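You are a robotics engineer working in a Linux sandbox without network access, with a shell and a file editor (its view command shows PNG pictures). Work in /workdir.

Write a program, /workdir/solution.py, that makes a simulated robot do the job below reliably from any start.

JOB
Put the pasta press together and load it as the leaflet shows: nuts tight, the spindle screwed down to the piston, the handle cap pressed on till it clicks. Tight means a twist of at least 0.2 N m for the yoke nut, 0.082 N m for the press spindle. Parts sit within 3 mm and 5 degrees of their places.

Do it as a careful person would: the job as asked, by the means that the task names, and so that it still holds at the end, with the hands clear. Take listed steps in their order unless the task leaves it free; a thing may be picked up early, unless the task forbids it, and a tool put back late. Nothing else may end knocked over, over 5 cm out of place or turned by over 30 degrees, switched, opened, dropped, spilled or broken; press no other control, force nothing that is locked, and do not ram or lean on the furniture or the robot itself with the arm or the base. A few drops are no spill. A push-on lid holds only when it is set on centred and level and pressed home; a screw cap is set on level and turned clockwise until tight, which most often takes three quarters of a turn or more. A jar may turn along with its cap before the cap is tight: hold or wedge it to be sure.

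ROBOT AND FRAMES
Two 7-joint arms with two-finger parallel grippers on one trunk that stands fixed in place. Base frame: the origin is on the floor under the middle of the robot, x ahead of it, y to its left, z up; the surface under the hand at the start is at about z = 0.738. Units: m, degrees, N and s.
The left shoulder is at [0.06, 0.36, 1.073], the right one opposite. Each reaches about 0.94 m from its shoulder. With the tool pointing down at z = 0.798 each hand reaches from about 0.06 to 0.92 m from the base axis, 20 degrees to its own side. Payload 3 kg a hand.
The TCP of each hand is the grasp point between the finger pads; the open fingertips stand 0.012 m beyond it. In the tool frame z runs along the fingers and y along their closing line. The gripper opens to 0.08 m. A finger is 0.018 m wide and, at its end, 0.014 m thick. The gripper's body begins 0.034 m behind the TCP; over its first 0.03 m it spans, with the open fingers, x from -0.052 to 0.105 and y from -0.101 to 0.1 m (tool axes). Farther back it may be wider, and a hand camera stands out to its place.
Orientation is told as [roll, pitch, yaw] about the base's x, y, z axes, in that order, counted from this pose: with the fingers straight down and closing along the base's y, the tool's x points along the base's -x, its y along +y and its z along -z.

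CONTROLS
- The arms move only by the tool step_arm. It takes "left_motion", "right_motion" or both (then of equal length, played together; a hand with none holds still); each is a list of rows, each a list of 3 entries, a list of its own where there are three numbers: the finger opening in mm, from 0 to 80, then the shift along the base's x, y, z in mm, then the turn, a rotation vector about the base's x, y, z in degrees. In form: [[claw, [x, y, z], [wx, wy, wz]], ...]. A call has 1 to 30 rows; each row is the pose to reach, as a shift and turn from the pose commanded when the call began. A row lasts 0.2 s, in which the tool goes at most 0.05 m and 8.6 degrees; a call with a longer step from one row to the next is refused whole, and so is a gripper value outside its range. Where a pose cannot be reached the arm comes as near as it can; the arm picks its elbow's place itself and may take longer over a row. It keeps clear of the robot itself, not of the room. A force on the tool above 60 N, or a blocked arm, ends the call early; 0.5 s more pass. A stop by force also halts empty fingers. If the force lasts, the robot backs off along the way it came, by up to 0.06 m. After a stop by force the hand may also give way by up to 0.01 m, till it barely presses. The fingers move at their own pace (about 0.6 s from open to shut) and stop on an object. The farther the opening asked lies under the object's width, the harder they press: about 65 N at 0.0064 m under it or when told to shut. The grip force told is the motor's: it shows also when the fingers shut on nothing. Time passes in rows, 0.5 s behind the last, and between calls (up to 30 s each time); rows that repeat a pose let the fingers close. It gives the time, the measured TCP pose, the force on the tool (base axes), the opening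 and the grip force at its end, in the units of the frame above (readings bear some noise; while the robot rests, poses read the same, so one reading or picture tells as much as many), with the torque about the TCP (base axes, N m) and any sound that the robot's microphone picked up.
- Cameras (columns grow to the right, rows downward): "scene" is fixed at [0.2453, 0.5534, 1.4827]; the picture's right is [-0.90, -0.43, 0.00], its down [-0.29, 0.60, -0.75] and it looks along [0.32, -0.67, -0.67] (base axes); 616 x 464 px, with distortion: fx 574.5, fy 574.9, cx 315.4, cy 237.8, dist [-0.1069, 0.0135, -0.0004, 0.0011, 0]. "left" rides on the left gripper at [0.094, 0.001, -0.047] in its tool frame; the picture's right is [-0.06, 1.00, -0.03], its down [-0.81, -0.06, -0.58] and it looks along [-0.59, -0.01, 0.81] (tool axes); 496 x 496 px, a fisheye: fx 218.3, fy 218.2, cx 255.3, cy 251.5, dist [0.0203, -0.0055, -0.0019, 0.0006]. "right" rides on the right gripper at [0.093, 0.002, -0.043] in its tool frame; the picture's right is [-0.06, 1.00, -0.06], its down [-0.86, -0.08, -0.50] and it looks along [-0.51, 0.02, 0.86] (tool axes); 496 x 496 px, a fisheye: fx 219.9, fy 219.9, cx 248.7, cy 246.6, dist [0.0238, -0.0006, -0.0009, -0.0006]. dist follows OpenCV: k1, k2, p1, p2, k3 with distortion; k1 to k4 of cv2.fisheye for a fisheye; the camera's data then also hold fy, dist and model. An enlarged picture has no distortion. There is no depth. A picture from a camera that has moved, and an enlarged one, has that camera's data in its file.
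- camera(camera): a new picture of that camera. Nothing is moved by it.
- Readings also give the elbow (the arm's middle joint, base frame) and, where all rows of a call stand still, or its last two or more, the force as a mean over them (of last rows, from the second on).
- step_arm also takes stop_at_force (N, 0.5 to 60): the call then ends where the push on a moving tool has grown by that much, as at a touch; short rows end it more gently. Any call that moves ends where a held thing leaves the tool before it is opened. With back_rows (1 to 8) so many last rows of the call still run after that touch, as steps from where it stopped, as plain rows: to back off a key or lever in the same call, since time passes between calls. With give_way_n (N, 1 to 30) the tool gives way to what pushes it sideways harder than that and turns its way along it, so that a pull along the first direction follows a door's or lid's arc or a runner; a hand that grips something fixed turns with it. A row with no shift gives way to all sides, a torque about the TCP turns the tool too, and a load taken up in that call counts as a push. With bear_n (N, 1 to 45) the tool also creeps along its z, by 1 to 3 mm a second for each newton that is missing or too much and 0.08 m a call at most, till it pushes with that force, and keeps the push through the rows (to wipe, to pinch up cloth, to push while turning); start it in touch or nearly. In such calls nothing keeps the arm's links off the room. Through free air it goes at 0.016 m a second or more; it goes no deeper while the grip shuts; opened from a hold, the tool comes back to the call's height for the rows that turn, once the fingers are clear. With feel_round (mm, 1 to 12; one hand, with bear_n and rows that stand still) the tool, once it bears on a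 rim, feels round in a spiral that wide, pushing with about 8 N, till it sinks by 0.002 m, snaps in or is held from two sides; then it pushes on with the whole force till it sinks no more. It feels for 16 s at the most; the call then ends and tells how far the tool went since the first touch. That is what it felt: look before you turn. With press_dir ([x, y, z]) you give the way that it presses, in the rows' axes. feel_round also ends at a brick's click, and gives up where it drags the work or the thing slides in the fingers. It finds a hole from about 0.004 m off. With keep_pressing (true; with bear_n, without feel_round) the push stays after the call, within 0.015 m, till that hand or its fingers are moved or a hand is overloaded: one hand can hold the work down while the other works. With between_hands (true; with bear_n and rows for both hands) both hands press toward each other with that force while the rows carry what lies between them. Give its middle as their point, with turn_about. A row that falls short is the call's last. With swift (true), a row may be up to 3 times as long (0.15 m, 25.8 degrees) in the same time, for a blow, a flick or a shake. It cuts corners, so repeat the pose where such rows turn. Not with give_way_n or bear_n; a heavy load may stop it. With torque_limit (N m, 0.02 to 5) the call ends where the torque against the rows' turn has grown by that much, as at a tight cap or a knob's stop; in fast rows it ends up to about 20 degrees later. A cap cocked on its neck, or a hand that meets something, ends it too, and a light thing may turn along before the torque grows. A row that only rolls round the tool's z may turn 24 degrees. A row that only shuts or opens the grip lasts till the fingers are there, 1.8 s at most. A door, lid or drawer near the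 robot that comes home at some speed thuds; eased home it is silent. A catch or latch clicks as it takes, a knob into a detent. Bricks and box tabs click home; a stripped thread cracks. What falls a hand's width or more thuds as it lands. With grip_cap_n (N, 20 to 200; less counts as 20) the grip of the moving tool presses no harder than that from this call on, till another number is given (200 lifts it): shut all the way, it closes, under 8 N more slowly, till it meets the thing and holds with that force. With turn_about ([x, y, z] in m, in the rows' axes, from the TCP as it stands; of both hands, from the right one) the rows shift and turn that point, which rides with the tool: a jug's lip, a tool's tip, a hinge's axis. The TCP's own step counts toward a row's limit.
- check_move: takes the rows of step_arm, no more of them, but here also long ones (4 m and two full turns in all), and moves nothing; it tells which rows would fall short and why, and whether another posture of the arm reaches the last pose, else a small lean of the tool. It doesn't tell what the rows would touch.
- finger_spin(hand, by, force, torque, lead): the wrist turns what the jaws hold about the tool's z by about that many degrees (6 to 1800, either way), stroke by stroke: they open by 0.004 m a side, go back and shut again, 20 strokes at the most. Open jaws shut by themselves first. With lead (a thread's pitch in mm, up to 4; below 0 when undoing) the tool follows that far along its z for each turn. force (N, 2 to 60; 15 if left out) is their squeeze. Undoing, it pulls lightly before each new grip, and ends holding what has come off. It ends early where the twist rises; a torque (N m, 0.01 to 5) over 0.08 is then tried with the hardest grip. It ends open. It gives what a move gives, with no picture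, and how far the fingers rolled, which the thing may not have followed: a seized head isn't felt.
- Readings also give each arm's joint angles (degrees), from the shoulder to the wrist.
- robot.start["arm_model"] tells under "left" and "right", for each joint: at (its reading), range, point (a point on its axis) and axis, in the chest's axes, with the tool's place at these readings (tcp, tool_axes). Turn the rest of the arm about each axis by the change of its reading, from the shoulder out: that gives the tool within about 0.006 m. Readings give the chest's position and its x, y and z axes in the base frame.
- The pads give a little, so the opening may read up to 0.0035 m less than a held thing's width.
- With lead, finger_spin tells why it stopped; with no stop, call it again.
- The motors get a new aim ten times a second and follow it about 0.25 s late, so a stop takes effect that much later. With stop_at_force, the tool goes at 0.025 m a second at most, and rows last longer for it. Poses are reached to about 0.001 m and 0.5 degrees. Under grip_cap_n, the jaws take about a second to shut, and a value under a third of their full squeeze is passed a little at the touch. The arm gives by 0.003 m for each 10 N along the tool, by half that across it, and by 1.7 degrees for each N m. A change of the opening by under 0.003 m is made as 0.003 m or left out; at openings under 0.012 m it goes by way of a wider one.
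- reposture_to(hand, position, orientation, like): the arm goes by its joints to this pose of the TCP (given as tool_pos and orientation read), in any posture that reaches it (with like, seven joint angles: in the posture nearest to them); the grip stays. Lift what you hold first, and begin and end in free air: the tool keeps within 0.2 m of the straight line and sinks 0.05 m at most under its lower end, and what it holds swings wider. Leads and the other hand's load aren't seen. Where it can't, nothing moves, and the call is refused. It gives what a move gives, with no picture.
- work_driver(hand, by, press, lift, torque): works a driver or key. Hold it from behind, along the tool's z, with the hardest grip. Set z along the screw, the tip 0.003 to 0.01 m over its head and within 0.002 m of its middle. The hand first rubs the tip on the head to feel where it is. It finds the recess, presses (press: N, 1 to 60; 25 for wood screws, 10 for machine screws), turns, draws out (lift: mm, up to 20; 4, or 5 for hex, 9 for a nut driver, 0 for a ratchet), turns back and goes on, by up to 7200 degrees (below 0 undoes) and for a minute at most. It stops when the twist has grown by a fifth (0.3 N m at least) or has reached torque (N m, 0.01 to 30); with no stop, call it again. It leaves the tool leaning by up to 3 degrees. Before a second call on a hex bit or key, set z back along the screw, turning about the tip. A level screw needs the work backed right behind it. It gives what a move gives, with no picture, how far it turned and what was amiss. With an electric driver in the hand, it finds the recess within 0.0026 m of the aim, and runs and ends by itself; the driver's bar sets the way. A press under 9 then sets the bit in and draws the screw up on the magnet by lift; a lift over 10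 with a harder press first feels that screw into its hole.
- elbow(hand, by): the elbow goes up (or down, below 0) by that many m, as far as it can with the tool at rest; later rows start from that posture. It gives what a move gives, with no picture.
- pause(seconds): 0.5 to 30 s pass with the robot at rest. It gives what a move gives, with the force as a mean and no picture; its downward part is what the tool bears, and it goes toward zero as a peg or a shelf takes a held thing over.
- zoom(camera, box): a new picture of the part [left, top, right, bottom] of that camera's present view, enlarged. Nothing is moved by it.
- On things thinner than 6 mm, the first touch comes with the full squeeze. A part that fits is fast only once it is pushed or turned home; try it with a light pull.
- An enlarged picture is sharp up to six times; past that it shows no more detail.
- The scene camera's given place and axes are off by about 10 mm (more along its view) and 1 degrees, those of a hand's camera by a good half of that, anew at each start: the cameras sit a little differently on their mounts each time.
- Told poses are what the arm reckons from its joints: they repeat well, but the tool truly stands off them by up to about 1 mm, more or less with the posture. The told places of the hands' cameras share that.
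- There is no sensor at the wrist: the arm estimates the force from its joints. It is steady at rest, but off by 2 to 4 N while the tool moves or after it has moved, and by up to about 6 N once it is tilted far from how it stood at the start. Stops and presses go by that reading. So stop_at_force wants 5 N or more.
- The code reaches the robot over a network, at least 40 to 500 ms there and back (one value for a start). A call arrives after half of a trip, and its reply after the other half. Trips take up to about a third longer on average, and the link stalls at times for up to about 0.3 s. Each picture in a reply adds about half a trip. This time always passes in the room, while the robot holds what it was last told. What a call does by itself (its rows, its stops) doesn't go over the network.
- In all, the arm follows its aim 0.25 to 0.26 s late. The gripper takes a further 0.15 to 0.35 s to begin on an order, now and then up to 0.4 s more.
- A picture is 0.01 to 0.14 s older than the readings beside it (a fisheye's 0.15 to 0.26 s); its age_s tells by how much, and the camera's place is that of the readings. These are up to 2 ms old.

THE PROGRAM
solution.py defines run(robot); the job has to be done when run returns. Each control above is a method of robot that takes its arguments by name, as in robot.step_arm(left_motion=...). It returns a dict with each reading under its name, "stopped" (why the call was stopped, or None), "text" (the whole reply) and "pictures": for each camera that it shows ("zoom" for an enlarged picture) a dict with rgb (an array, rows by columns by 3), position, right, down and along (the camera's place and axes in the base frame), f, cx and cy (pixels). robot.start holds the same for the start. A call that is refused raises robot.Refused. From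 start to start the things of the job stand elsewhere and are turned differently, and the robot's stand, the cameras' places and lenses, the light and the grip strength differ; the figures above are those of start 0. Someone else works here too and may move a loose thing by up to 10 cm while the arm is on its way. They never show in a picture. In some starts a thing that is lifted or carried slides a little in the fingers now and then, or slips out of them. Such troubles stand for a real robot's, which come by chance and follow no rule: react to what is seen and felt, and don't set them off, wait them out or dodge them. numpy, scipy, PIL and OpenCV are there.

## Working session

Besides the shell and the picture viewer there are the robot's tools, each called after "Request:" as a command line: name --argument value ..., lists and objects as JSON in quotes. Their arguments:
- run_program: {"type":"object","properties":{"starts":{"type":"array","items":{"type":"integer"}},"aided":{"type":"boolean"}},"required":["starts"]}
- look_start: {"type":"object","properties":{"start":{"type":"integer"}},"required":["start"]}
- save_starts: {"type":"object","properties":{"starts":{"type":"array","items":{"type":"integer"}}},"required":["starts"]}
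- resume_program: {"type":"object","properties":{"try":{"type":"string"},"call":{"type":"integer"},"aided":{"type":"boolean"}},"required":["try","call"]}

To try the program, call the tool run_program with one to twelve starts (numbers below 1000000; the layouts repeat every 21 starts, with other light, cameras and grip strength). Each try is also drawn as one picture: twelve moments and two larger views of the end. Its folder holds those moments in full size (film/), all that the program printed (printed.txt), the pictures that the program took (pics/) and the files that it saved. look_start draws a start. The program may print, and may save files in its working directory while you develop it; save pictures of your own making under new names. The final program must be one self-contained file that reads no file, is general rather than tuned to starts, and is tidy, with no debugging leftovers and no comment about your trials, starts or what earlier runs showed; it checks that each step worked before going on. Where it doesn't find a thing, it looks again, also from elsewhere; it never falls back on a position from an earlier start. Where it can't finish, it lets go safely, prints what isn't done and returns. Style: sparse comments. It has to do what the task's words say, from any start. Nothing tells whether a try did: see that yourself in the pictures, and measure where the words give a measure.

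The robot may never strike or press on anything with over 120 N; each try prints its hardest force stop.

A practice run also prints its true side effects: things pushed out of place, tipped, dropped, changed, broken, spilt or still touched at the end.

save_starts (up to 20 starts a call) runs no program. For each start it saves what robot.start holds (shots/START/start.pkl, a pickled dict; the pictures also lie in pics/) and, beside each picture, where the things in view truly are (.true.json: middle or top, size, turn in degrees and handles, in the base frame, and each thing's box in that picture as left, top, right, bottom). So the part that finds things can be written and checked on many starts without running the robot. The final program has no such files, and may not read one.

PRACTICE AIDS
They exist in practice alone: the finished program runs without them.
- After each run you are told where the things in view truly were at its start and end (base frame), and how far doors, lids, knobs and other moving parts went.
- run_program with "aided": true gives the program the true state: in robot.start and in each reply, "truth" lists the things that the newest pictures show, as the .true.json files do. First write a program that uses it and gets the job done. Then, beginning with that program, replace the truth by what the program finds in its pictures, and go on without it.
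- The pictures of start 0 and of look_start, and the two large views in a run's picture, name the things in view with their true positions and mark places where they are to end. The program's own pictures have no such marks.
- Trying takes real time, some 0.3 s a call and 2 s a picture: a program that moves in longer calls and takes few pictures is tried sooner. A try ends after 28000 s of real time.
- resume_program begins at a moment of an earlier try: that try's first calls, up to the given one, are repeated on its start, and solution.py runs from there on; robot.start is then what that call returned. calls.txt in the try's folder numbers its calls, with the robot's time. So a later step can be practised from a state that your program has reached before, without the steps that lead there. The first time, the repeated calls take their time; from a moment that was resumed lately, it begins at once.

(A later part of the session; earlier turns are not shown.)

```bash
cd /workdir && cat src/c_shapes.py src/d_find.py
```

```text
# ---------------------------------------------------------------- shapes (mm, before scaling)

def ring(radius, z, x=0):
    """Edge samples as rows of point and tangent."""
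    a = np.linspace(0, 2 * np.pi, int(np.clip(3 * radius, 12, 56)), endpoint=False)
    return np.column_stack([x + radius * np.cos(a), radius * np.sin(a), 0 * a + z, -np.sin(a), np.cos(a), 0 * a])


def line(start, end, step=4):
    start, end = np.array(start, float), np.array(end, float)
    count = max(5, int(np.linalg.norm(end - start) / step))
    points = start + (np.arange(count)[:, None] + 0.5) / count * (end - start)
    return np.column_stack([points, np.tile(unit(end - start), (count, 1))])


def frame(length, width, z, x=0, step=4):
    corners = [(x + a * length / 2, b * width / 2, z) for a, b in ((1, 1), (-1, 1), (-1, -1), (1, -1))]
    return np.vstack([line(corners[k - 1], corners[k], step) for k in range(4)])


def uprights(width, low, high):
    return np.vstack([line((a, b, low), (a, b, high), 2) for a in (-width / 2, width / 2) for b in (-width / 2, width / 2)])


class Solid:
    """A box, or a cylinder along one of the axes."""

    def __init__(self, low, high, axis=None):
        self.middle, self.half = np.add(high, low) / 2, np.subtract(high, low) / 2
        self.axis = axis
        self.across = [k for k in range(3) if k != axis]

    def blocks(self, eye, points):
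        origin, ray = eye - self.middle, points - eye + 1e-9
        half = self.half - 0.3
        ends = np.stack([(-half - origin) / ray, (half - origin) / ray])
        enter, leave = ends.min(axis=0).max(axis=-1), ends.max(axis=0).min(axis=-1)
        if self.axis is not None:
            o, d = origin[self.across], ray[..., self.across]
            square = (d * d).sum(axis=-1)
            nearest = -(d @ o) / square
            inside = nearest ** 2 - (o @ o - half[self.across[0]] ** 2) / square
            spread = np.sign(inside) * np.sqrt(np.abs(inside))
            enter, leave = np.maximum(enter, nearest - spread), np.minimum(leave, nearest + spread)
        return np.maximum(enter, 0) < np.minimum(leave, 1)

    def distance(self, points):
        """How far points are from the solid and the space under it."""
        offset = points - self.middle
        above = np.maximum(offset[..., 2] - self.half[2], 0)
        if self.axis == 2:
            return np.hypot(np.maximum(np.hypot(offset[..., 0], offset[..., 1]) - self.half[0], 0), above)
        x, y = (np.maximum(np.abs(offset[..., k]) - self.half[k], 0) for k in (0, 1))
        return np.sqrt(x * x + y * y + above * above)

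    def flanks(self, eye):
        """The two lines along which a cylinder's side meets the background."""
        if self.axis is None or self.half[self.axis] < 2:
            return []
        along, radius = np.eye(3)[self.axis], self.half[self.across[0]]
        toward = (eye - self.middle) * (1 - along)
        cosine = radius / max(np.linalg.norm(toward), 1e-9)
        if cosine > 0.6:
            return []
        toward, extent = unit(toward), along * self.half
        feet = [self.middle + radius * (cosine * toward + side * np.sqrt(1 - cosine ** 2) * np.cross(along, toward))
                for side in (1, -1)]
        return [line(p - extent, p + extent, 3) for p in feet]


def drum(radius, low, high, x=0):
    return Solid((x - radius, -radius, low), (x + radius, radius, high), 2)


def bar(radius, start, end, z):
    return Solid((start, -radius, z - radius), (end, radius, z + radius), 0)


def block(length, width, low, high, x=0):
    return Solid((x - length / 2, -width / 2, low), (x + length / 2, width / 2, high))


class Shape:
    def __init__(self, solids, edges):
        self.solids, self.edges = solids, np.vstack(edges)
        self.height = max(s.middle[2] + s.half[2] for s in solids)
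        self.radius = max(abs(s.middle[0]) + s.half[0] for s in solids)


ROD_X, DECK, ROD_TOP = 60, 80, 244
SHAPES = {
    'stand': Shape([block(159, 79, 68, DECK - 0.4), block(12, 64, 8, 68, -72), block(12, 64, 8, 68, 72),
                    block(43, 99, 0, 7.6, -88), block(43, 99, 0, 7.6, 88),
                    drum(4, DECK, ROD_TOP - 2, -ROD_X), drum(4, DECK, ROD_TOP - 2, ROD_X)],
                   [frame(159, 79, DECK - 0.4), ring(25.2, DECK), frame(43, 99, 7.6, -88, 6), frame(43, 99, 7.6, 88, 6),
                    ring(3, ROD_TOP, -ROD_X), ring(3, ROD_TOP, ROD_X)]),
    'die': Shape([drum(24, 0, 15), drum(23, 15, 16)], [ring(23, 16), ring(24, 15), ring(24, 0.5)]),
    'barrel': Shape([drum(29, 0, 16), drum(25, 20, 100)], [ring(25, 100), ring(21, 99), ring(29, 16), ring(29, 0)]),
    'dough': Shape([drum(19, 3, 67), drum(16, 67, 70)], [ring(19, 67), ring(16, 70), ring(19, 3)]),
    'piston': Shape([drum(20.5, 1.5, 36.5), drum(19, 36.5, 38)], [ring(20.5, 36.5), ring(20.5, 1.5)]),
    'pillar': Shape([drum(9, 0, 132)], [ring(9, 132), ring(5.5, 132), ring(9, 0)]),
    'yoke': Shape([block(155.4, 35.4, 0, 15.8), drum(15, 16, 26)],
                  [frame(155.4, 35.4, 15.7), frame(155.4, 35.4, 0.3), ring(15, 26), ring(9.5, 26),
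                   ring(4.5, 16, -ROD_X), ring(4.5, 16, ROD_X)]),
    'nut': Shape([drum(14.8, 0, 16)], [ring(14.7, 16), ring(4.6, 16), ring(14.8, 0)]),
    'spindle': Shape([drum(6, 0, 16), drum(7.7, 16, 80), drum(13.8, 80, 98), block(12, 12, 98, 113), drum(3, 114, 123)],
                     [ring(13.8, 98), ring(13.8, 80), ring(6, 0.5), ring(2.2, 123),
                      frame(12, 12, 113, step=2), frame(12, 12, 98, step=2), uprights(12, 98, 113)]),
    'handle': Shape([drum(16, 0, 16), bar(5, -30, -16, 8), bar(5, 16, 30, 8), bar(8, -79, -31, 8), bar(8, 31, 79, 8)],
                    [ring(16, 16), ring(16, 0), frame(15, 15, 16, step=2)]),
    'cap': Shape([drum(11, 0, 15), drum(7, 19, 20)], [ring(11, 15), ring(11, 0), ring(7, 20)]),
}


class Thing:
    """A shape somewhere in the room; pos is the middle of its foot."""

    def __init__(self, kind, scale, pos, axes=None):
        self.kind, self.shape, self.scale = kind, SHAPES[kind], scale
        self.pos, self.axes = np.array(pos, float), np.eye(3) if axes is None else axes
        self.score = 0.0

    def moved(self, pos, axes=None):
        return Thing(self.kind, self.scale, pos, self.axes if axes is None else axes)

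    def world(self, points):
        return self.pos + (np.asarray(points) * self.scale) @ self.axes.T

    def local(self, points):
        return (points - self.pos) @ self.axes / self.scale

    @property
    def yaw(self):
        return heading(self.axes[:, 0])

    @property
    def middle(self):
        return self.world([0, 0, self.shape.height / 2])

    @property
    def reach(self):
        return np.hypot(self.shape.radius, self.shape.height / 2) * self.scale

    def distance(self, points):
        points = self.local(points)
        return self.scale * np.min([s.distance(points) for s in self.shape.solids], axis=0)

    def hides(self, eye, points):
        eye, points = self.local(eye), self.local(points)
        return np.any([s.blocks(eye, points) for s in self.shape.solids], axis=0)

    def outline(self, view, others=()):
        """Points and tangents of the edges that the view should show."""
        eye = self.local(view.pos)
        edges = np.vstack([self.shape.edges] + [f for s in self.shape.solids for f in s.flanks(eye)])
        points, tangents = self.world(edges[:, :3]), edges[:, 3:] @ self.axes.T
        shown = view.sees(points, past_fingers=False)
        for thing in (self, *others):
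            shown &= ~thing.hides(view.pos, points)
        return points[shown], tangents[shown]


# ---------------------------------------------------------------- fitting shapes to edges

def shift(direction, spread=30.0):
    """A way in which a fit may move a thing: shift, turn and growth per mm, and the expected mm."""
    return np.r_[np.asarray(direction) * MM, 0, 0, 0, 0, spread]


def swing(axis, lever, spread=30.0):
    return np.r_[0, 0, 0, np.asarray(axis) / lever, 0, spread]


SLIDE = [shift([1, 0, 0]), shift([0, 1, 0])]
GROW = np.r_[0, 0, 0, 0, 0, 0, 1 / 150, 30.0]


def edge_evidence(thing, view, ways, pivot, reach, others):
    """Per outline point: how each way moves it across its edge, and the edges found beside it (mm)."""
    points, tangents = thing.outline(view, others)
    if len(points) < 6:
        return None
    sight = unit(points - view.pos)
    across = np.cross(tangents, sight)
    weight, across = np.linalg.norm(across, axis=1), unit(across)
    px = view.project(points)
    per_mm = view.project(points + across * MM) - px
    along = unit(view.project(points + tangents * MM) - px)
    pixel = 1 / np.median(np.linalg.norm(per_mm, axis=1))
    offsets = np.linspace(-1, 1, 49) * (1.5 * reach + 2 * pixel)
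    spacing = offsets[1] - offsets[0]
    sigma = round(2 * np.clip(max(0.2, spacing) / pixel, 0.9, 3)) / 2
    spots = px[:, None] + per_mm[:, None] * offsets[:, None]
    gx, gy = (view.sample(g, spots) for g in view.gradient(sigma))
    ax, ay = along[:, 0, None, None], along[:, 1, None, None]
    step, skew = (np.linalg.norm(g, axis=2) / np.sqrt(3) for g in (gx * ay - gy * ax, gx * ax + gy * ay))
    before, here, after = step[:, :-2], step[:, 1:-1], step[:, 2:]
    strength = np.maximum(here - skew[:, 1:-1] - 0.01, 0) / (here + 0.06) * ((here >= before) & (here > after))
    found = offsets[1:-1] + spacing * peak_offset(before, here, after)
    lever = points - pivot
    rates = across @ ways[:, :3].T + np.cross(lever, across) @ ways[:, 3:6].T + np.outer((lever * across).sum(axis=1), ways[:, 6])
    best = np.argsort(-strength, axis=1)[:, :5]
    return (rates / MM, np.take_along_axis(found, best, 1), np.take_along_axis(strength, best, 1),
            weight, np.full(len(points), max(0.25, 0.6 * pixel)))


def fit(thing, views, ways, reach, others=(), pivot=None):
    """The thing moved onto the edges within reach (mm) of it; its score is the share of outline found."""
    ways = np.array(ways)
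    total = np.zeros(len(ways))
    stiffness = 4 / ways[:, 7] ** 2
    thing = thing.moved(thing.pos)
    for search, span in enumerate([r for r in (reach, reach / 3, reach / 9) if r > 1.2] + [1.0]):
        centre = thing.pos if pivot is None else pivot
        evidence = [e for v in views if (e := edge_evidence(thing, v, ways, centre, span, others))]
        if not evidence:
            return thing
        rates, found, strength, weight, sharpness = (np.concatenate(e) for e in zip(*evidence))

        def support(x, width):
            return strength * np.exp(-0.5 * ((found - (rates @ x)[:, None]) / np.maximum(width, sharpness)[:, None]) ** 2)

        x = np.zeros(len(ways))
        if search == 0:
            wide = ways[:, 7] > span / 3
            ticks = np.linspace(-span, span, (9, 9, 9, 7, 5, 3, 3)[wide.sum()])
            x = np.array(max(itertools.product(*(ticks if w else [0.0] for w in wide)),
                             key=lambda t: weight @ support(np.array(t), (ticks[1] - ticks[0]) / 2).max(axis=1)))
        for width in span * np.geomspace(0.3, 0.12, 8):
            pull = support(x, width)
            share = pull.sum(axis=1) + 1e-9
            trust = weight * share / (share + 0.1) * (0.25 / sharpness) ** 2
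            x = np.linalg.solve((rates.T * trust) @ rates + np.diag(stiffness),
                                (rates.T * trust) @ ((pull * found).sum(axis=1) / share) - stiffness * total)
        total += x
        change = x @ ways
        spin = turn(np.degrees(change[3:6]))
        thing = Thing(thing.kind, thing.scale * (1 + change[6]),
                      centre + change[:3] + spin @ (thing.pos - centre), spin @ thing.axes)
    thing.score = float(weight @ support(x, 0.4).max(axis=1) / (weight.sum() + 5))
    return thing


# ---------------------------------------------------------------- finding things

BOARD = 11.5


def spots(radius, z):
    return ring(radius, z)[::max(1, int(radius / 4)), :3]


Look = namedtuple('Look', 'foot outline spots tint fit')
LOOKS = {
    'stand': Look(0, [frame(159, 79, DECK, step=2), ring(25.2, DECK)], None, None, 0.4),
    'die': Look(0, [ring(23.5, 15.5)], spots(20.5, 16), (0.45, -0.45, -0.62), 0.5),
    'barrel': Look(0, [ring(25, 100), ring(21, 100)], spots(25.5, 60), (0.16, -0.38, -0.5), 0.35),
    'dough': Look(0, [ring(18.5, 68)], spots(9, 70), (0.23, -0.8, -0.3), 0.4),
    'piston': Look(0, [ring(20, 37)], spots(10, 38), (0, 0, 0.17), 0.4),
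    'pillar': Look(BOARD, [ring(9, 132), ring(5, 132)], np.vstack([spots(9.5, 50), spots(9.5, 100)]), (0, 0, -0.3), 0.33),
    'yoke': Look(0, [frame(155.4, 35.4, 15.7, step=2)], frame(80, 24, 16, step=30)[:, :3], (0.8, 0, -0.75), 0.5),
    'nut': Look(0, [ring(14.7, 16)], spots(10.5, 16), (0, 0.05, -1.05), 0.48),
    'spindle': Look(BOARD, [ring(13.8, 98)], spots(14.3, 89), (0, 0, -0.32), 0.24),
    'handle': Look(0, [frame(48, 16, 8, -55, 2), frame(48, 16, 8, 55, 2)],
                   np.vstack([line((k * 38, 0, 16.3), (k * 74, 0, 16.3))[:, :3] for k in (-1, 1)]), (0.28, -0.3, -0.43), 0.38),
    'cap': Look(0, [ring(11, 15)], spots(3, 20), (0, 0.05, -1.0), 0.48),
}


def edge_field(views, grid, z, others=()):
    """The edge direction (as a doubled angle) on which the views agree at each cell of a level."""
    points = grid.points(z).astype(np.float32)
    field, seen = np.zeros((2, *grid.shape), np.float32), np.full(grid.shape, 0.7, np.float32)
    for view in views:
        level = blur(np.log(view.sample(view.rgb, view.project(points)).astype(np.float32) + 20), 0.8)
        gx, gy = (cv2.Sobel(level, cv2.CV_32F, 1 - k, k, scale=0.3) for k in (1, 0))
        xx, yy, xy = (np.einsum('ijk,ijk->ij', a, b) / 3 for a, b in ((gx, gx), (gy, gy), (gx, gy)))
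        sparse = points[2::4, 2::4]
        sight = view.pos - sparse
        detail = view.sees(sparse) * np.clip(0.16 * sight[..., 2] / np.linalg.norm(sight, axis=-1) ** 3, 0, 1)
        for other in others:
            near = (detail > 0) & (np.linalg.norm(sparse - other.middle, axis=-1) < 1.3 * other.reach)
            detail[near] *= ~other.hides(view.pos, sparse[near])
        weight = cv2.resize(detail.astype(np.float32), grid.shape[::-1])
        field += np.stack([xx - yy, 2 * xy]) * (weight / (xx + yy + 0.006))
        seen += weight
    return field / seen


def candidates(kind, scale, table, field, grid, count):
    """The places where the kind's level outline fits the edge field best."""
    edges = np.vstack(LOOKS[kind].outline)
    half = int(np.linalg.norm(edges[:, :2], axis=1).max() * scale / grid.step) + 4
    best, yaws = np.full(grid.shape, -1.0), np.zeros(grid.shape)
    for yaw in range(0, 180, 3) if kind in ('stand', 'yoke', 'handle') else [0]:
        cells = np.rint(edges[:, :3] @ yawed(yaw).T * scale / grid.step).astype(int) + half
        doubled = 2 * (np.arctan2(edges[:, 4], edges[:, 3]) + np.radians(yaw + 90))
        score = 0
        for layer, part in zip(field, (np.cos(doubled), np.sin(doubled))):
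            stamp = np.zeros((2 * half + 1,) * 2, np.float32)
            np.add.at(stamp, (cells[:, 0], cells[:, 1]), part / len(edges))
            score = score + cv2.filter2D(layer, -1, blur(stamp, 0.6), borderType=cv2.BORDER_CONSTANT)
        yaws[score > best] = yaw
        best = np.maximum(best, score)
    peaks = np.argwhere(best == ndimage.maximum_filter(best, int(16 * MM / grid.step)))
    found = []
    for i, j in sorted(peaks, key=lambda p: -best[p[0], p[1]])[:count]:
        found.append(Thing(kind, scale, grid.place((i, j), table + LOOKS[kind].foot * scale), yawed(yaws[i, j])))
        found[-1].score = best[i, j]
    return found


def tint_of(thing, views, table, others=()):
    """Log red, blue and brightness of a thing against those of the table round it."""
    points = thing.world(LOOKS[thing.kind].spots)
    around = Grid(thing.pos - 0.1, thing.pos + 0.1, 0.01).points(table).reshape(-1, 3)
    tints = []
    for view in views:
        shown, bare = view.sees(points, past_fingers=False), view.sees(around)
        for other in (thing, *others):
            shown &= ~other.hides(view.pos, points)
        if shown.any() and bare.sum() > 20:
            own, ground = (np.log(view.sample(view.rgb, view.project(p)[None])[0] + 8.0)
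                           @ np.array([[1, 0, 1 / 3], [-1, -1, 1 / 3], [0, 1, 1 / 3]]) for p in (points[shown], around[bare]))
            ground = ground[ground[:, 2] + ground[:, 1] >= np.median(ground[:, 2] + ground[:, 1])]
            tints.append(own - np.median(ground, axis=0))
    return np.median(np.vstack(tints), axis=0) if tints else np.zeros(3)


def best_views(thing, views, others=(), count=8):
    showing = [v for v in views if v.sees(thing.middle) and not any(o.hides(v.pos, thing.middle) for o in others)]
    return sorted(showing, key=lambda v: np.linalg.norm(v.pos - thing.middle) / v.focal[0])[:count]


def level_ways(thing):
    """The ways in which a thing can move on a level surface so that it shows."""
    return SLIDE + ([swing(UP, 80)] if thing.kind in ('stand', 'yoke', 'handle') else [])


def likeness(thing, views, table, others):
    """About 1 for a fitted thing with the outline and the colour of its kind."""
    look = LOOKS[thing.kind]
    colourful = np.hypot(*look.tint[:2])
    spread = (0.07 + 0.2 * look.tint[0], 0.08 + 0.5 * colourful, 0.35)
    return thing.score / look.fit * np.exp(-0.15 * (((tint_of(thing, views, table, others) - look.tint) / spread) ** 2).sum())


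def spot_stand(views, table):
    """Roughly where the largest red patch is."""
    grid = Grid((0.45, -0.5), (0.85, 0.6), 4 * MM)
    points = grid.points(table + 0.07)
    votes, seen = 0, 0.3
    for view in views:
        rgb = view.sample(view.rgb, view.project(points)).astype(np.float32) + 5
        shown = view.sees(points, past_fingers=False)
        redness = np.log(rgb[..., 0] / rgb[..., 1])
        votes, seen = votes + shown * (redness > np.median(redness) + 0.45), seen + shown
    score = ndimage.uniform_filter(votes / seen, (22, 40))
    return grid.place(np.unravel_index(score.argmax(), score.shape), table)


def find_stand(views, near, table):
    grid = Grid(near - 0.25, near + 0.25, 2 * MM)
    field = edge_field(views, grid, table + 0.97 * DECK * MM)
    stand = max((candidates('stand', size * MM, table, field, grid, 1)[0] for size in np.arange(0.88, 1.07, 0.03)),
                key=lambda thing: thing.score)
    return fit(stand, best_views(stand, views, count=12), level_ways(stand) + [GROW], 3)


def find_parts(kinds, views, grid, table, known):
    """As many parts of the listed kinds as the views show, apart from the known things."""
    scale, fields, scored = known[0].scale, {}, []
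    for kind in sorted(set(kinds)):
        height = LOOKS[kind].foot + LOOKS[kind].outline[0][0, 2]
        level = round(height / 4)
        if level not in fields:
            fields[level] = edge_field(views, grid, table + height * scale, known[:1])
        for thing in candidates(kind, scale, table, fields[level], grid, 12):
            showing = best_views(thing, views, known)
            thing = fit(thing, showing, level_ways(thing), 3, known)
            if len(showing) > 1:
                scored.append((likeness(thing, showing, table, known), thing))
    wanted, found = list(kinds), []
    for score, thing in sorted(scored, key=lambda pair: -pair[0]):
        taken = any(o.kind != 'stand' and o.pos[2] < table + 0.05 and o.distance(thing.pos) < 5 * MM for o in known + found)
        if score > 0.5 and thing.kind in wanted and not taken:
            wanted.remove(thing.kind)
            thing.score = score
            found.append(thing)
    return found


def relief(views, grid, table):
    """Per cell the height at which the views agree on its pattern, else -1."""
    greys = [blur(np.log(v.rgb.mean(axis=2, dtype=np.float32) + 20), 1.0) for v in views]
    best, heights = np.full(grid.shape, 0.35), np.full(grid.shape, -1.0)
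    for height in np.arange(0, 0.27, 5 * MM):
        points = grid.points(table + height)
        total = power = count = 0
        for view, grey in zip(views, greys):
            level = view.sample(grey, view.project(points))
            slope = np.stack([cv2.Sobel(level, cv2.CV_32F, 1 - k, k, scale=0.3) for k in (0, 1)])
            shown = cv2.resize(view.sees(points[::4, ::4]).astype(np.float32), grid.shape[::-1]) > 0.9
            slope *= shown / np.sqrt((slope ** 2).sum(axis=0) + 0.006)
            total, power, count = total + slope, power + (slope ** 2).sum(axis=0), count + shown
        score = blur((total ** 2).sum(axis=0) - power, 1.2) / (
            blur(power * np.maximum(count - 1, 0), 1.2) + 0.1 * count * (count - 1) + 4)
        heights[score > best] = height
        best = np.maximum(best, score)
    for low in (0.1, 0.05):
        patches, _ = ndimage.label(heights > low)
        heights[(patches > 0) & (np.bincount(patches.ravel())[patches] < 40)] = -1
    return heights
```

```bash
cd /workdir && cat src/e_body.py src/f_work.py
```

```text
# ---------------------------------------------------------------- reach and clearance

class Bench:
    """The table and all that is on it."""

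    def __init__(self, table, stand):
        self.table, self.stand, self.parts = table, stand, []
        self.grid = Grid((0.28, stand.pos[1] - 0.65), (1.12, stand.pos[1] + 0.65), 4 * MM)
        self.clutter = self.bare = None

    def map_clutter(self, views):
        heights = relief(views, self.grid, self.table)
        floor = self.grid.points(self.table)
        self.bare = ndimage.binary_erosion(ndimage.binary_closing(heights == 0, iterations=12), iterations=8)
        for thing in (self.stand, *self.parts):
            heights[thing.distance(floor) < (36 if thing is self.stand else 16) * MM] = -1
        heights[heights < 12 * MM] = -1
        self.clutter = ndimage.distance_transform_edt(heights[..., None] < np.arange(0, 0.36, 6 * MM),
                                                      sampling=(4 * MM, 4 * MM, 6 * MM)).astype(np.float32)

    def room(self, points, radii, without=()):
        """How much room balls have, up to 50 mm."""
        level = np.clip(np.rint((points[..., 2] - self.table) / (6 * MM)).astype(int), 0, self.clutter.shape[2] - 1)
        radii = np.broadcast_to(radii, level.shape)
        room = np.minimum(self.clutter[(*self.grid.cell(points), level)] + 4 * MM - radii, 50 * MM)
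        for thing in (self.stand, *self.parts):
            if thing not in without:
                offset = points - thing.middle
                near = np.einsum('...k,...k', offset, offset) < (1.1 * thing.reach + radii + room) ** 2
                room[near] = np.minimum(room[near], thing.distance(points[near]) - radii[near])
        return room


def balls(start, end, count, radius):
    return np.column_stack([np.linspace(start, end, count), np.full(count, radius)]) * MM


ARM_SPAN = 0.7135
PALM = np.vstack([balls((x, -91, -46), (x, 91, -46), 14, 14) for x in (-7, 7)]
                 + [balls((-41, y, -58), (-41, y, -82), 3, 14) for y in (-8, 8)]
                 + [balls((x, 45, -125), (x, 67, -122), 2, 24) for x in (-13, 13)]
                 + [balls((0, -80, -66), (0, 80, -66), 10, 26), balls((0, -77, -88), (0, 77, -88), 9, 30),
                    balls((30, 0, -103), (85, 0, -76), 7, 10), balls((0, 0, -128), (0, 0, -248), 6, 46)])
WRIST = np.vstack([balls((0, -9, 0), (0, 85, 0), 6, 54), balls((30, 0, 0), (58, 0, 0), 2, 54)])
FOREARM = np.vstack([balls((-40, 88, 0), (-140, 70, 0), 5, 44), balls((-175, 35, 0), (-215, 5, 0), 2, 62),
                     balls((-260, 0, 0), (-340, 0, 0), 3, 64)])


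def hand_balls(arm, opening):
    """Balls that fill the hand; the first six are the fingers."""
    y = opening / MM / 2
    camera = arm.bracket[0] / MM - 14 * arm.bracket[1][:, 2]
    fingers = [(0, side * (y + out), z, radius) for side in (1, -1) for out, z, radius in ((7, 2, 9), (7, -8, 9), (14, -22, 13))]
    return np.vstack([np.array(fingers) * MM, PALM, balls(camera - (0, 9, 0), camera + (0, 9, 0), 2, 24)])


def placed(ball_rows, origins, axes):
    return origins[..., None, :] + ball_rows[:, :3] @ np.swapaxes(axes, -1, -2)


def dot(a, b):
    return (a * b).sum(axis=-1, keepdims=True)


def arm_frames(arm, pos, axes):
    """The wrist's middle and the axes of wrist and forearm, elbow up, for stacks of tool poses."""
    pointing = axes[..., 2]
    flange = pos - 0.207 * pointing
    forearm = (flange - arm.shoulder) * [1, 1, 0]
    radial = unit(forearm - pointing * dot(forearm, pointing))
    for _ in range(4):
        outward = unit(forearm - pointing * dot(forearm, pointing) + radial * np.maximum(0.35 - dot(forearm, radial), 0))
        wrist = flange - 0.088 * outward
        line_out = wrist - arm.shoulder
        span = np.linalg.norm(line_out, axis=-1, keepdims=True)
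        bend = np.arccos(np.clip((span ** 2 + 0.3928 ** 2 - 0.3266 ** 2) / (2 * 0.3928 * span), -1, 1)) + 0.21
        forearm = unit(line_out) * np.cos(bend) - unit(np.cross(line_out, np.cross(UP, line_out))) * np.sin(bend)
    hinge = np.cross(outward, pointing)
    return wrist, *(np.stack([x, -arm.sign * hinge, np.cross(x, hinge)], axis=-1) for x in (outward, forearm))


def stretch(arm, pos, axes):
    return np.linalg.norm(arm_frames(arm, pos, axes)[0] - arm.shoulder, axis=-1)


def within_reach(arm, pos, axes):
    """The position drawn in toward the shoulder as far as the arm's length asks."""
    inward = unit(at_height(arm.shoulder - pos, 0))
    for _ in range(4):
        pos = pos + inward * max(0.0, stretch(arm, pos, axes) - ARM_SPAN - 1.5 * MM)
    return pos


def underside(arm, axes, opening):
    """How far the hand's lowest point lies under the TCP."""
    hand = hand_balls(arm, opening)
    return (hand[:, 3] - hand[:, :3] @ axes[2]).max()


def body_room(bench, arm, pos, axes, opening, without):
    """The room of each ball of hand, wrist and forearm, for stacks of tool poses."""
    wrist, wrist_axes, forearm_axes = arm_frames(arm, pos, axes)
    bodies = ((hand_balls(arm, opening), pos, axes), (WRIST, wrist, wrist_axes), (FOREARM, wrist, forearm_axes))
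    return bench.room(np.concatenate([placed(*body) for body in bodies], axis=1),
                      np.concatenate([body[0][:, 3] for body in bodies]), without)


def pose_costs(bench, arm, pos, axes, opening, rise, without):
    """How awkward each pose is, with the way up from it; infinite where it cannot be used."""
    wrist, wrist_axes, forearm_axes = arm_frames(arm, pos, axes)
    span = np.maximum(np.linalg.norm(wrist - arm.shoulder, axis=1), stretch(arm, pos + rise * UP, axes))
    back = np.einsum('ni,nij->nj', -axes[:, :, 0], wrist_axes)
    roll = np.abs(wrap(45 - np.degrees(np.arctan2(back[:, 1], back[:, 0]))))
    flex = dot(wrist_axes[:, :, 0], forearm_axes[:, :, 0])[:, 0]
    costs = (50 * np.maximum(span - 0.67, 0) + np.maximum(roll - 110, 0) / 12 + roll / 300 + 8 * np.maximum(0.3 - flex, 0))
    usable = (span < ARM_SPAN) & (np.linalg.norm((wrist - arm.shoulder)[:, :2], axis=1) > 0.24) & (roll < 142) & (flex > -0.3)
    costs[~usable] = np.inf
    if usable.any():
        room = body_room(bench, arm, pos[usable], axes[usable], opening, without) / MM
        fingers, rest = room[:, :6].min(axis=1), room[:, 6:].min(axis=1)
        costs[usable] += np.where((fingers > 1) & (rest > 4), 12 / np.maximum(fingers + 2, 1) + 80 / np.maximum(rest, 1), np.inf)
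    return costs


# Per kind: the width between the jaws, and how far over the foot the fingertips end.
GRIPS = {'die': (48, 6), 'barrel': (50, 76), 'dough': (38, 50), 'piston': (41, 21), 'pillar': (18, 112),
         'yoke': (36, 3), 'nut': (30, 4), 'spindle': (28, 81), 'handle': (32, 3), 'cap': (22, 4)}


class Hold:
    """A way to hold a part: the tool tilted about its closing line, at a site along the part, skew to it."""

    def __init__(self, arm, kind, scale, tilt=0, site=0, skew=0):
        self.arm, self.kind, self.tilt, self.site, self.skew = arm, kind, tilt, site, skew
        width, tips = GRIPS[kind]
        self.width = (16 if kind == 'handle' and site else width) * scale
        self.opening = self.width + 16 * MM
        lean = np.radians(abs(tilt))
        self.point = np.array([site * scale, 0, tips * scale + (12 * np.cos(lean) + 9 * np.sin(lean)) * MM])
        self.axes = yawed(skew) @ turn([0, tilt, 0]) @ FINGERS_DOWN
        if tips < 10 or kind == 'spindle':
            self.point[:2] -= 7 * MM * self.axes[:2, 2]
        self.cost = abs(tilt) / 3 + bool(tilt) + abs(site) / 6 + abs(skew) / 8

    def pose(self, foot, part_axes):
        return foot + part_axes @ self.point, part_axes @ self.axes

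    def easiest(self, bench, foot, choices, rise, without):
        """The least cost of holding the part at a place, and the part's axes that go with it."""
        costs = pose_costs(bench, self.arm, *self.pose(foot, choices), self.opening, rise, without)
        return costs.min(), choices[costs.argmin()]


def holds(arms, thing, tilts=range(-40, 41, 5)):
    """The ways to hold a part that keep the hand off the table, the plainest first."""
    sites = {'yoke': [(0, 0), (45, 0), (-45, 0)],
             'handle': [(0, k) for k in (0, 18, -18, 35, -35)] + [(k, 0) for k in (45, -45, 70, -70)]}
    ways = [Hold(arm, thing.kind, thing.scale, tilt, site, skew) for arm in arms for tilt in tilts
            for site, skew in sites.get(thing.kind, [(0, 0)])]
    return sorted((h for h in ways if h.point[2] - underside(h.arm, h.axes, h.opening) > 3.5 * MM), key=lambda h: h.cost)


def symmetric_axes(thing, step=None):
    """The part's axes, turned by all the angles that make no difference."""
    step = step or (180 if thing.kind in ('yoke', 'handle') else 5)
    return turn(np.outer(thing.yaw + np.arange(0, 360, step), UP))


# ---------------------------------------------------------------- looking, carrying, picking

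KINDS = ['die', 'barrel', 'dough', 'piston', 'pillar', 'pillar', 'yoke', 'nut', 'nut', 'spindle', 'handle', 'cap']
# For the left hand: place against the stand, yaw and lean.
SURVEY = [(-0.20, 0.27, 0, (0, 0)), (-0.02, 0.30, -100, (15, 0)), (0.03, 0.25, -175, (0, 0)), (0.03, 0.06, -170, (0, 0)),
          (-0.10, 0.10, -90, (25, 0)), (-0.16, 0.10, -90, (-22, 0)), (-0.15, 0.05, 0, (0, 25)), (-0.20, 0.12, 0, (0, -15)),
          (-0.12, 0.10, 70, (0, 0))]


class Worker:
    """Both arms at the bench: surveys it, and picks up and carries parts."""

    def __init__(self, robot):
        readings = dict(robot.start)
        self.arms = [Arm(robot, readings, side) for side in ('left', 'right')]
        self.bench = None
        self.load = None
        self.in_tool = None

    def make_way_for(self, arm):
        for other in self.arms:
            rest = np.array([0.33, 0.5 * other.sign, 1.15])
            if other is not arm and np.linalg.norm(other.pos - rest) > 0.02:
                if self.bench:
                    self.travel(other, rest, attitude(0))
                else:
                    other.move(rest, attitude(0))

    def tour(self, arm, centre):
        self.make_way_for(arm)
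        views = []
        for ahead, aside, yaw, lean in SURVEY:
            axes = attitude(arm.sign * yaw, (arm.sign * lean[0], lean[1], 0))
            arm.move(within_reach(arm, centre + [ahead, arm.sign * aside, 0.345], axes), axes)
            views.append(arm.overview())
        return views

    def survey(self):
        centre = spot_stand([arm.lens for arm in self.arms], 0.738)
        views, heights = [], []
        for arm in self.arms:
            own = self.tour(arm, centre)
            arm.mount, height, _ = calibrate(own, centre[2])
            views += own
            heights.append(height)
        table = np.mean(heights)
        bench = self.bench = Bench(table, find_stand(views, centre, table))
        grid = Grid(bench.stand.pos - [0.36, 0.5, 0], bench.stand.pos + [0.3, 0.5, 0], 1.5 * MM)
        bench.parts = find_parts(KINDS, views, grid, table, [bench.stand])
        bench.map_clutter(views)

    def carried(self, pos, axes):
        return self.load.moved(pos + axes @ self.in_tool[0], axes @ self.in_tool[1])

    def note_load(self, part, seen, pos, axes):
        self.load, self.in_tool = part, ((seen.pos - pos) @ axes, axes.T @ seen.axes)

    def tool_for(self, foot, part_axes):
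        """The tool's pose that brings the load to a place."""
        axes = part_axes @ self.in_tool[1].T
        return foot - axes @ self.in_tool[0], axes

    def room_along(self, arm, rows):
        pos, axes = (np.array(stack) for stack in zip(*rows))
        room = body_room(self.bench, arm, pos, axes, 80 * MM, [self.load]).min()
        if self.load:
            outline = np.array([self.carried(*row).world(self.load.shape.edges[:, :3]) for row in rows])
            room = min(room, self.bench.room(outline, 0, [self.load]).min())
        return room

    def travel(self, arm, pos, axes):
        """Goes up, across at a height where nothing is in the way, and down."""
        stride = (45 if not self.load else 15 if self.load.kind == 'dough' else 35) * MM
        hanging = max(underside(arm, a, 80 * MM) for a in (arm.axes, axes))
        if self.load:
            hanging = max(hanging, arm.pos[2] - self.carried(arm.pos, arm.axes).pos[2])
        lowest = max(arm.pos[2], pos[2], self.bench.table + hanging + 0.115 * (apart(arm.pos, pos) > 0.06))
        for height in np.arange(lowest, max(lowest, self.bench.table + hanging + 0.38) + 0.01, 0.02):
            across = arm.path((at_height(arm.pos, height), arm.axes), (at_height(pos, height), axes), stride)
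            across = [(within_reach(arm, p, a), a) for p, a in across]
            if self.room_along(arm, across) > 22 * MM:
                break
        up = arm.path((arm.pos, arm.axes), (at_height(arm.pos, height), arm.axes), stride)
        down = arm.path((at_height(pos, height), axes), (pos, axes), stride)
        reply = arm.follow([(within_reach(arm, p, a), a) for p, a in up + across + across[-1:] + down])
        if reply['stopped']:
            raise Trouble(f'the {arm.side} arm was stopped on its way')

    def others(self, *without):
        return [t for t in (self.bench.stand, *self.bench.parts) if t not in without and t is not self.load]

    def sight(self, arm, thing, reach=5):
        """The thing as a fresh picture shows it."""
        view = arm.zoom(thing.middle, thing.reach + 15 * MM)
        return fit(thing, [view], level_ways(thing), reach, self.others(thing))

    def grasp(self, part, hold, part_axes):
        arm = hold.arm
        self.make_way_for(arm)
        pos, axes = hold.pose(part.pos, part_axes)
        above = UP * (part.shape.height * part.scale - hold.point[2] + 35 * MM)
        arm.claw = 80 * MM
        self.travel(arm, pos + above, axes)
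        seen = self.sight(arm, part)
        log('sight', part.kind, (seen.pos - part.pos) / MM, wrap(seen.yaw - part.yaw), seen.score)
        part_axes = seen.axes @ part.axes.T @ part_axes
        part.pos, part.axes = seen.pos, part_axes
        pos, axes = hold.pose(part.pos, part_axes)
        arm.claw = hold.opening
        arm.move(within_reach(arm, pos + above, axes), axes, rest=3)
        arm.move(pos, axes, stride=10 * MM, rest=2)
        opening = arm.pinch_softly(hold.width) if part.kind == 'dough' else arm.set_claw(0, rows=5)
        log('opening', opening / MM, hold.width / MM)
        self.note_load(part, part, *arm.measured())

    def inspect_load(self, arm, reach=4):
        arm.come_to_rest()
        pos, axes = arm.measured()
        guess = self.carried(pos, axes)
        views = [arm.zoom(guess.middle, guess.reach + 8 * MM), arm.zoom(guess.pos, guess.shape.radius * guess.scale + 15 * MM)]
        side = axes[:, 1]
        ways = [shift(np.cross(side, UP), 3), shift(side, 1), shift(UP, 1.5), swing(side, 0.6 * guess.shape.height + 20, 1.5)]
        seen = fit(guess, views, ways, reach, self.others(), pos)
        log('in hand', guess.kind, (seen.pos - guess.pos) @ axes / MM, turn_of(seen.axes @ guess.axes.T) @ axes, seen.score)
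        self.note_load(self.load, seen, pos, axes)
        return views
```

```bash
cd /workdir && cat tmp/dev.py tmp/x0.py tmp/x2.py tmp/x3.py; cat tmp/lg; cat tmp/show.py; cat tmp/sv.py; cat tmp/t5.py
```

```text
import pickle as _pk, os as _os, time as _time
np.set_printoptions(precision=2, suppress=True, linewidth=220)
_LOG = open('log.txt', 'w')
def log(*a):
    print(*[round(float(x), 2) if isinstance(x, (float, np.floating)) else x for x in a], file=_LOG, flush=True)
class Spy:
    def __init__(self, robot):
        self.r, self.n, self.start = robot, 0, robot.start
    def __getstate__(self): return {'n': self.n}
    def __setstate__(self, d): self.__dict__.update(d)
    def __getattr__(self, name):
        if name.startswith('__'): raise AttributeError(name)
        f = getattr(self.r, name)
        if name == 'Refused': return f
        def g(**k):
            self.n += 1
            r = f(**k)
            side = k.get('hand') or next((s for s in ('left', 'right') if s + '_motion' in k), None)
            if side and side + '_tool_pos' in r:
                m = k.get(side + '_motion')
                extra = {a: b for a, b in k.items() if 'motion' not in a and a != 'hand'}
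                other = {a: b for a, b in r.items() if not a.startswith(('left', 'right', 'chest', 'stopped in')) and a not in ('text', 'pictures', 'clock', 'truth') and b}
                if other.get('stopped') and 'left the tool' in other['stopped']: other['stopped'] = 'LEFT row' + other['stopped'][14:17]
                if other.get('stopped') and 'changed by as much' in other['stopped']: other['stopped'] = 'TOUCH'
                log(f'  #{self.n} t{r["clock"]:.0f} {side[0]}', name if not m else f'{len(m)}r c{m[-1][0]:.0f} {np.round(m[-1][1], 1)}', extra or '', '->', np.round(np.array(r[side + '_tool_pos']) * 1e3, 1),
                    'F', np.round(r[side + '_contact_force'], 1), 'Mz', r[side + '_moment'][2], 'o', r[side + '_opening'] * 1e3, 'g', r[side + '_grip_force'], other or '')
                if name != 'step_arm' or 'feel_round' in k: log('     TEXT', [l for l in r['text'].split('\n') if not l.startswith(('left', 'right', 'chest', 'clock'))])
            elif name == 'zoom': log(f'  #{self.n} zoom')
            return r
        return g
def checkpoint(job, name):
    log('CHECKPOINT', name, 'call', job.arms[0].robot.n)
    _pk.dump(_freeze(job), open(f'cp_{name}.pkl', 'wb'))
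def _freeze(job):
    import io
    class P(_pk.Pickler):
        def persistent_id(self, o):
            if isinstance(o, type) and globals().get(o.__name__) is o and o.__name__ != 'Rotation': return o.__name__
            if isinstance(o, Shape): return 'shape:' + next(k for k, v in SHAPES.items() if v is o)
    b = io.BytesIO(); P(b, 1).dump(job); return b.getvalue()
def thaw(path, robot):
    import io
    class U(_pk.Unpickler):
        def persistent_load(self, i): return SHAPES[i[6:]] if i.startswith('shape:') else globals()[i]
    job = U(io.BytesIO(_pk.load(open(path, 'rb')))).load()
    if robot: job.arms[0].robot.__dict__.update(r=robot, start=robot.start)
    return job

SEATS=[('die',0,76,80),('barrel',0,80,96),('dough',0,135,180),('piston',0,166,180),('pillar',-60,92,244),('pillar',60,92,244),('yoke',0,212,244)]
def plan(w,t,goal,rise):
    b=(np.inf,)
    for h in holds(w.arms,t):
        if h.cost>=b[0]: break
        c,a=h.easiest(w.bench,t.pos,symmetric_axes(t),0.05,[t])
        if c<np.inf:
            d,g=h.easiest(w.bench,goal.pos,symmetric_axes(goal),rise,[t])
            if h.cost+c+d<b[0]: b=(h.cost+c+d,h,a,g)
    log('PLAN',t.kind,b[0],b[1].arm.side,b[1].tilt,heading(b[2][:,0]),heading(b[3][:,0]))
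    return b[1:]
def bring(w,kind,x,z,entry):
    st=w.bench.stand
    t=[t for t in w.bench.parts if t.kind==kind and t.pos[2]<w.bench.table+0.03][0]
    goal=Thing(kind,st.scale,st.world([x,0,z]),st.axes)
    h,a,g=plan(w,t,goal,(entry-z+8)*st.scale); arm=h.arm
    for k in range(3):
        w.grasp(t,h,a)
        r=arm.move(arm.pos+0.06*UP,stride=6*MM)
        if not r['stopped']: break
        w.load=None
    w.travel(arm,*w.tool_for(st.world([x,0,entry+12]),g))
    V=w.inspect_load(arm)
    V.append(arm.zoom(st.world([0,0,80]),0.09))
    s2=fit(st,V,level_ways(st),2,w.others(st)+[w.carried(*arm.measured())]); log('stand',(s2.pos-st.pos)/MM,s2.yaw-st.yaw,s2.score)
    arm.move(*w.tool_for(s2.world([x,0,entry+6]),g),rest=2)
    return arm,t,h,g,s2
def foot(w,arm,st): return st.local(w.carried(*arm.measured()).pos)

def down(w,arm,s2,x,z,g,stride=1.5,f=7):
    r=arm.move(*w.tool_for(s2.world([x,0,z]),g),stride=stride*MM,stop_at_force=f,free=False,rest=2); log('foot',foot(w,arm,s2)); return r['stopped']
def drop(w,arm,t,h,z=None):
    p=w.carried(*arm.measured()); t.pos,t.axes=p.pos,p.axes; w.load=None
    arm.set_claw(h.opening,rows=3)
    arm.move(within_reach(arm,arm.pos+0.04*UP,arm.axes),stride=10*MM)
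    if z: t.pos[2]=w.bench.stand.world([0,0,z])[2]
    v=arm.zoom(t.middle,min(t.reach+0.02,0.06))
    f=fit(t,[v],[shift(UP)]+[shift([1,0,0],.3),shift([0,1,0],.3)],6,w.others(t)); log('SEEN',t.kind,w.bench.stand.local(f.pos),f.score)
def run(robot):
    w=thaw('/workdir/runs/011_start4/cp_1barrel.pkl',robot)
    arm,t,h,g,s2=bring(w,'dough',0,135,180)
    down(w,arm,s2,0,135,g,2); drop(w,arm,t,h,90); checkpoint(w,'dough')
    arm,t,h,g,s2=bring(w,'piston',0,163,180)
    for f in (7,14,25):
        if not down(w,arm,s2,0,162,g,1,f): break
    drop(w,arm,t,h); checkpoint(w,'piston')
    for x in (-60,60):
        arm,t,h,g,s2=bring(w,'pillar',x,92,244)
        down(w,arm,s2,x,237,g) or down(w,arm,s2,x,92,g,5); drop(w,arm,t,h,80)
    arm,t,h,g,s2=bring(w,'yoke',0,212,244)
    down(w,arm,s2,0,205,g); drop(w,arm,t,h); checkpoint(w,'yoke')
    w.bench.parts.sort(key=lambda t:t.pos[0])
    arm,t,h,g,s2=bring(w,'nut',-60,228,244)
    down(w,arm,s2,-60,222,g,1); arm.zoom(w.carried(*arm.measured()).pos,0.035); checkpoint(w,'nuton')
    for k in range(3):
        r=arm.call('finger_spin',hand=arm.side,by=360,lead=1.5,torque=0.3); arm.trust_readings(); arm.resting=False
        arm.zoom(w.carried(*arm.measured()).pos,0.035); log('foot',foot(w,arm,s2),arm.read('joint angles'),arm.read('orientation'))
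        if r['stopped']: break
def tru(arm,*names):
    T=arm.call('camera',camera=arm.side).get('truth',[])
    log('TRUTH',[(t['name'][-6:],t['centre'],t['yaw'],t['tilt']) for t in T if any(n in t['name'] for n in names)])
def run(robot):
    w=thaw('/workdir/runs/016_start4/cp_dough.pkl',robot)
    arm,t,h,g,s2=bring(w,'piston',0,163,180)
    for d in ((0,0),(0.8,0),(0,-0.8),(-0.8,0),(0,0.8),(1,-1),(1.6,0),(0,-1.6),(0,0)):
        s3=s2.moved(s2.pos+np.r_[d,0]*MM)
        arm.move(*w.tool_for(s3.world([0,0,184]),g),stride=3*MM,rest=2,free=False)
        log('TRY',d); down(w,arm,s3,0,168,g,1,7); tru(arm,'piston','barrel','dough')
#!/bin/bash
# lg RUN [from-regex] [to-regex]
d=$(ls -d /workdir/runs/$1* | head -1); [ -d /workdir/runs/$1 ] && d=/workdir/runs/$1
sed -n "/${2:-.}/,/${3:-NEVERMATCH}/p" $d/log.txt | grep -v " zoom$" | sed "s/{'stop_at_force': \([0-9.]*\)}/S\1/; s/  */ /g; s/{'stopped': 'TOUCH'.*/TOUCH/; s/\[ /[/g" | cut -c1-${W:-260}
"""show.py RUN call [call...] -> tmp/a.png (zoom pictures by call number)"""
import sys,re,glob,cv2,numpy as np
sys.path.insert(0,'/workdir/tmp')
from dv import *
def rundir(run): return glob.glob(f'/workdir/runs/{run}' if '_' in run else f'/workdir/runs/{run}_*')[0]
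def zooms(run):
    d=rundir(run)
    calls=[int(x) for x in re.findall(r'#(\d+) zoom',open(d+'/log.txt').read())]
    return dict(zip(calls[::-1],sorted(glob.glob(d+'/pics/*_zoom.png'),key=lambda f:-int(f.split('/')[-1].split('_')[0]))))
if __name__=='__main__':
    ims=[]
    for a in sys.argv[1:]:
        if a[0]=='0' or '_' in a: Z=zooms(a); continue
        im=np.clip(loadpic(Z[int(a)])['rgb']*1.4,0,255).astype(np.uint8); cv2.putText(im,a,(5,25),0,0.8,(0,255,0),2); ims.append(im)
    n=len(ims); T=tile(ims,min(n,4 if n>6 or n==4 else 3)); k=min(1,1500/T.shape[1])
    save('a',cv2.resize(T,None,fx=k,fy=k,interpolation=cv2.INTER_AREA))
import sys,glob,pickle,numpy as np
sys.path.insert(0,'/workdir/tmp')
from dv import *; from tr import *
def load(*names):
    g={}
    src=''.join(open(f).read() for f in sorted(glob.glob('/workdir/src/*.py')) if not names or f.split('/')[-1][0] in names)
    open('/workdir/tmp/_all.py','w').write(src)
    exec(compile(src,'/workdir/tmp/_all.py','exec'),g); return g
def survey(s,View):
    f=glob.glob(f'/workdir/runs/00[789]_start{s}/survey.pkl')[0]
    d=pickle.load(open(f,'rb'))
    for k in ('left','right'): d[k]['views']=[mkview(View,v) for v in d[k]['views']]
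    return d
KIND={'bronze die':'die','press barrel':'barrel','roll of stiff dough':'dough','press piston':'piston','press pillar':'pillar','press yoke':'yoke','press handle':'handle','yoke nut':'nut','press spindle':'spindle','handle cap':'cap'}
np.set_printoptions(precision=3,suppress=True,linewidth=200)
EXTRA={0:('cap',.752,-.066),6:('cap',.685,.137),14:('nut',.724,-.010)}
def parts(s):
    P=[(KIND[t['name']],*t['centre'][:2]) for t in truth(s) if t['name'] in KIND]
    e=EXTRA.get(s%21)
    if e and not any(np.hypot(p[1]-e[1],p[2]-e[2])<0.01 for p in P): P.append(e)
    return P
from sv import *
import time,types,os
from multiprocessing import Pool
globals().update(load())
SEATS=[('die',0,76,10),('barrel',0,80,20),('dough',0,135,50),('piston',0,166,20),('pillar',-60,92,158),('pillar',60,92,158),('yoke',0,212,38),('nut',-60,228,22),('nut',60,228,22),('spindle',0,204,40),('handle',0,302,30),('cap',0,318,15)]
def scene(s):
    d=survey(s,View); V=d['left']['views']+d['right']['views']; z=(d['left']['z']+d['right']['z'])/2
    sc,pos,ax=pickle.load(open('stands.pkl','rb'))[s]; st=Thing('stand',sc,pos,ax)
    T=[Thing(KIND[t['name']],sc,at_height(t['centre'],t['foot_top_z'][0]),yawed(t['yaw'])) for t in truth(s) if t['name'] in KIND]
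    if len(T)<12: e=EXTRA[s]; T.append(Thing(e[0],sc,(*e[1:],z)))
    B=Bench(z,st); B.parts=T; B.map_clutter(V)
    arms=[]
    for side,sg in (('left',1),('right',-1)):
        a=Arm.__new__(Arm); a.side,a.sign,a.shoulder,a.bracket=side,sg,np.array([.06,.36*sg,1.073]),d[side]['bracket']; arms.append(a)
    return B,arms
def job(s):
    cv2.setNumThreads(1)
    B,arms=scene(s); st=B.stand; out=[]; t0=time.time(); T=list(B.parts)
    for kind,x,zz,rise in SEATS:
        t=[t for t in T if t.kind==kind][0]; T.remove(t)
        goal=Thing(kind,st.scale,st.world([x,0,zz]),st.axes)
        def best(f):
            b=(np.inf,)
            for h in holds(arms,t):
                if h.cost>=b[0]: break
                c=h.cost+f(h)
                if c<b[0]: b=(round(c,1),h.arm.side[0],h.tilt,h.site,h.skew)
            return ' '.join(map(str,b))
        pk=lambda h:h.easiest(B,t.pos,symmetric_axes(t),0.05,[t])[0]
        pl=lambda h:h.easiest(B,goal.pos,symmetric_axes(goal),rise*st.scale,[t])[0]
        both=best(lambda h:(c:=pk(h))+(pl(h) if c<np.inf else 0))
        if both=='inf' or float(both.split()[0])>22: out.append(f'{s} {kind} {st.local(t.pos)[:2].round()} both[{both}] pick[{best(pk)}] place[{best(pl)}]'.replace(' 0 0]',']'))
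        t.pos,t.axes=goal.pos,goal.axes
    return '\n'.join(out)+f'   ({time.time()-t0:.0f}s)'
if __name__=='__main__':
    for r in Pool(2).imap(job,range(21)): print(r,flush=True)
```

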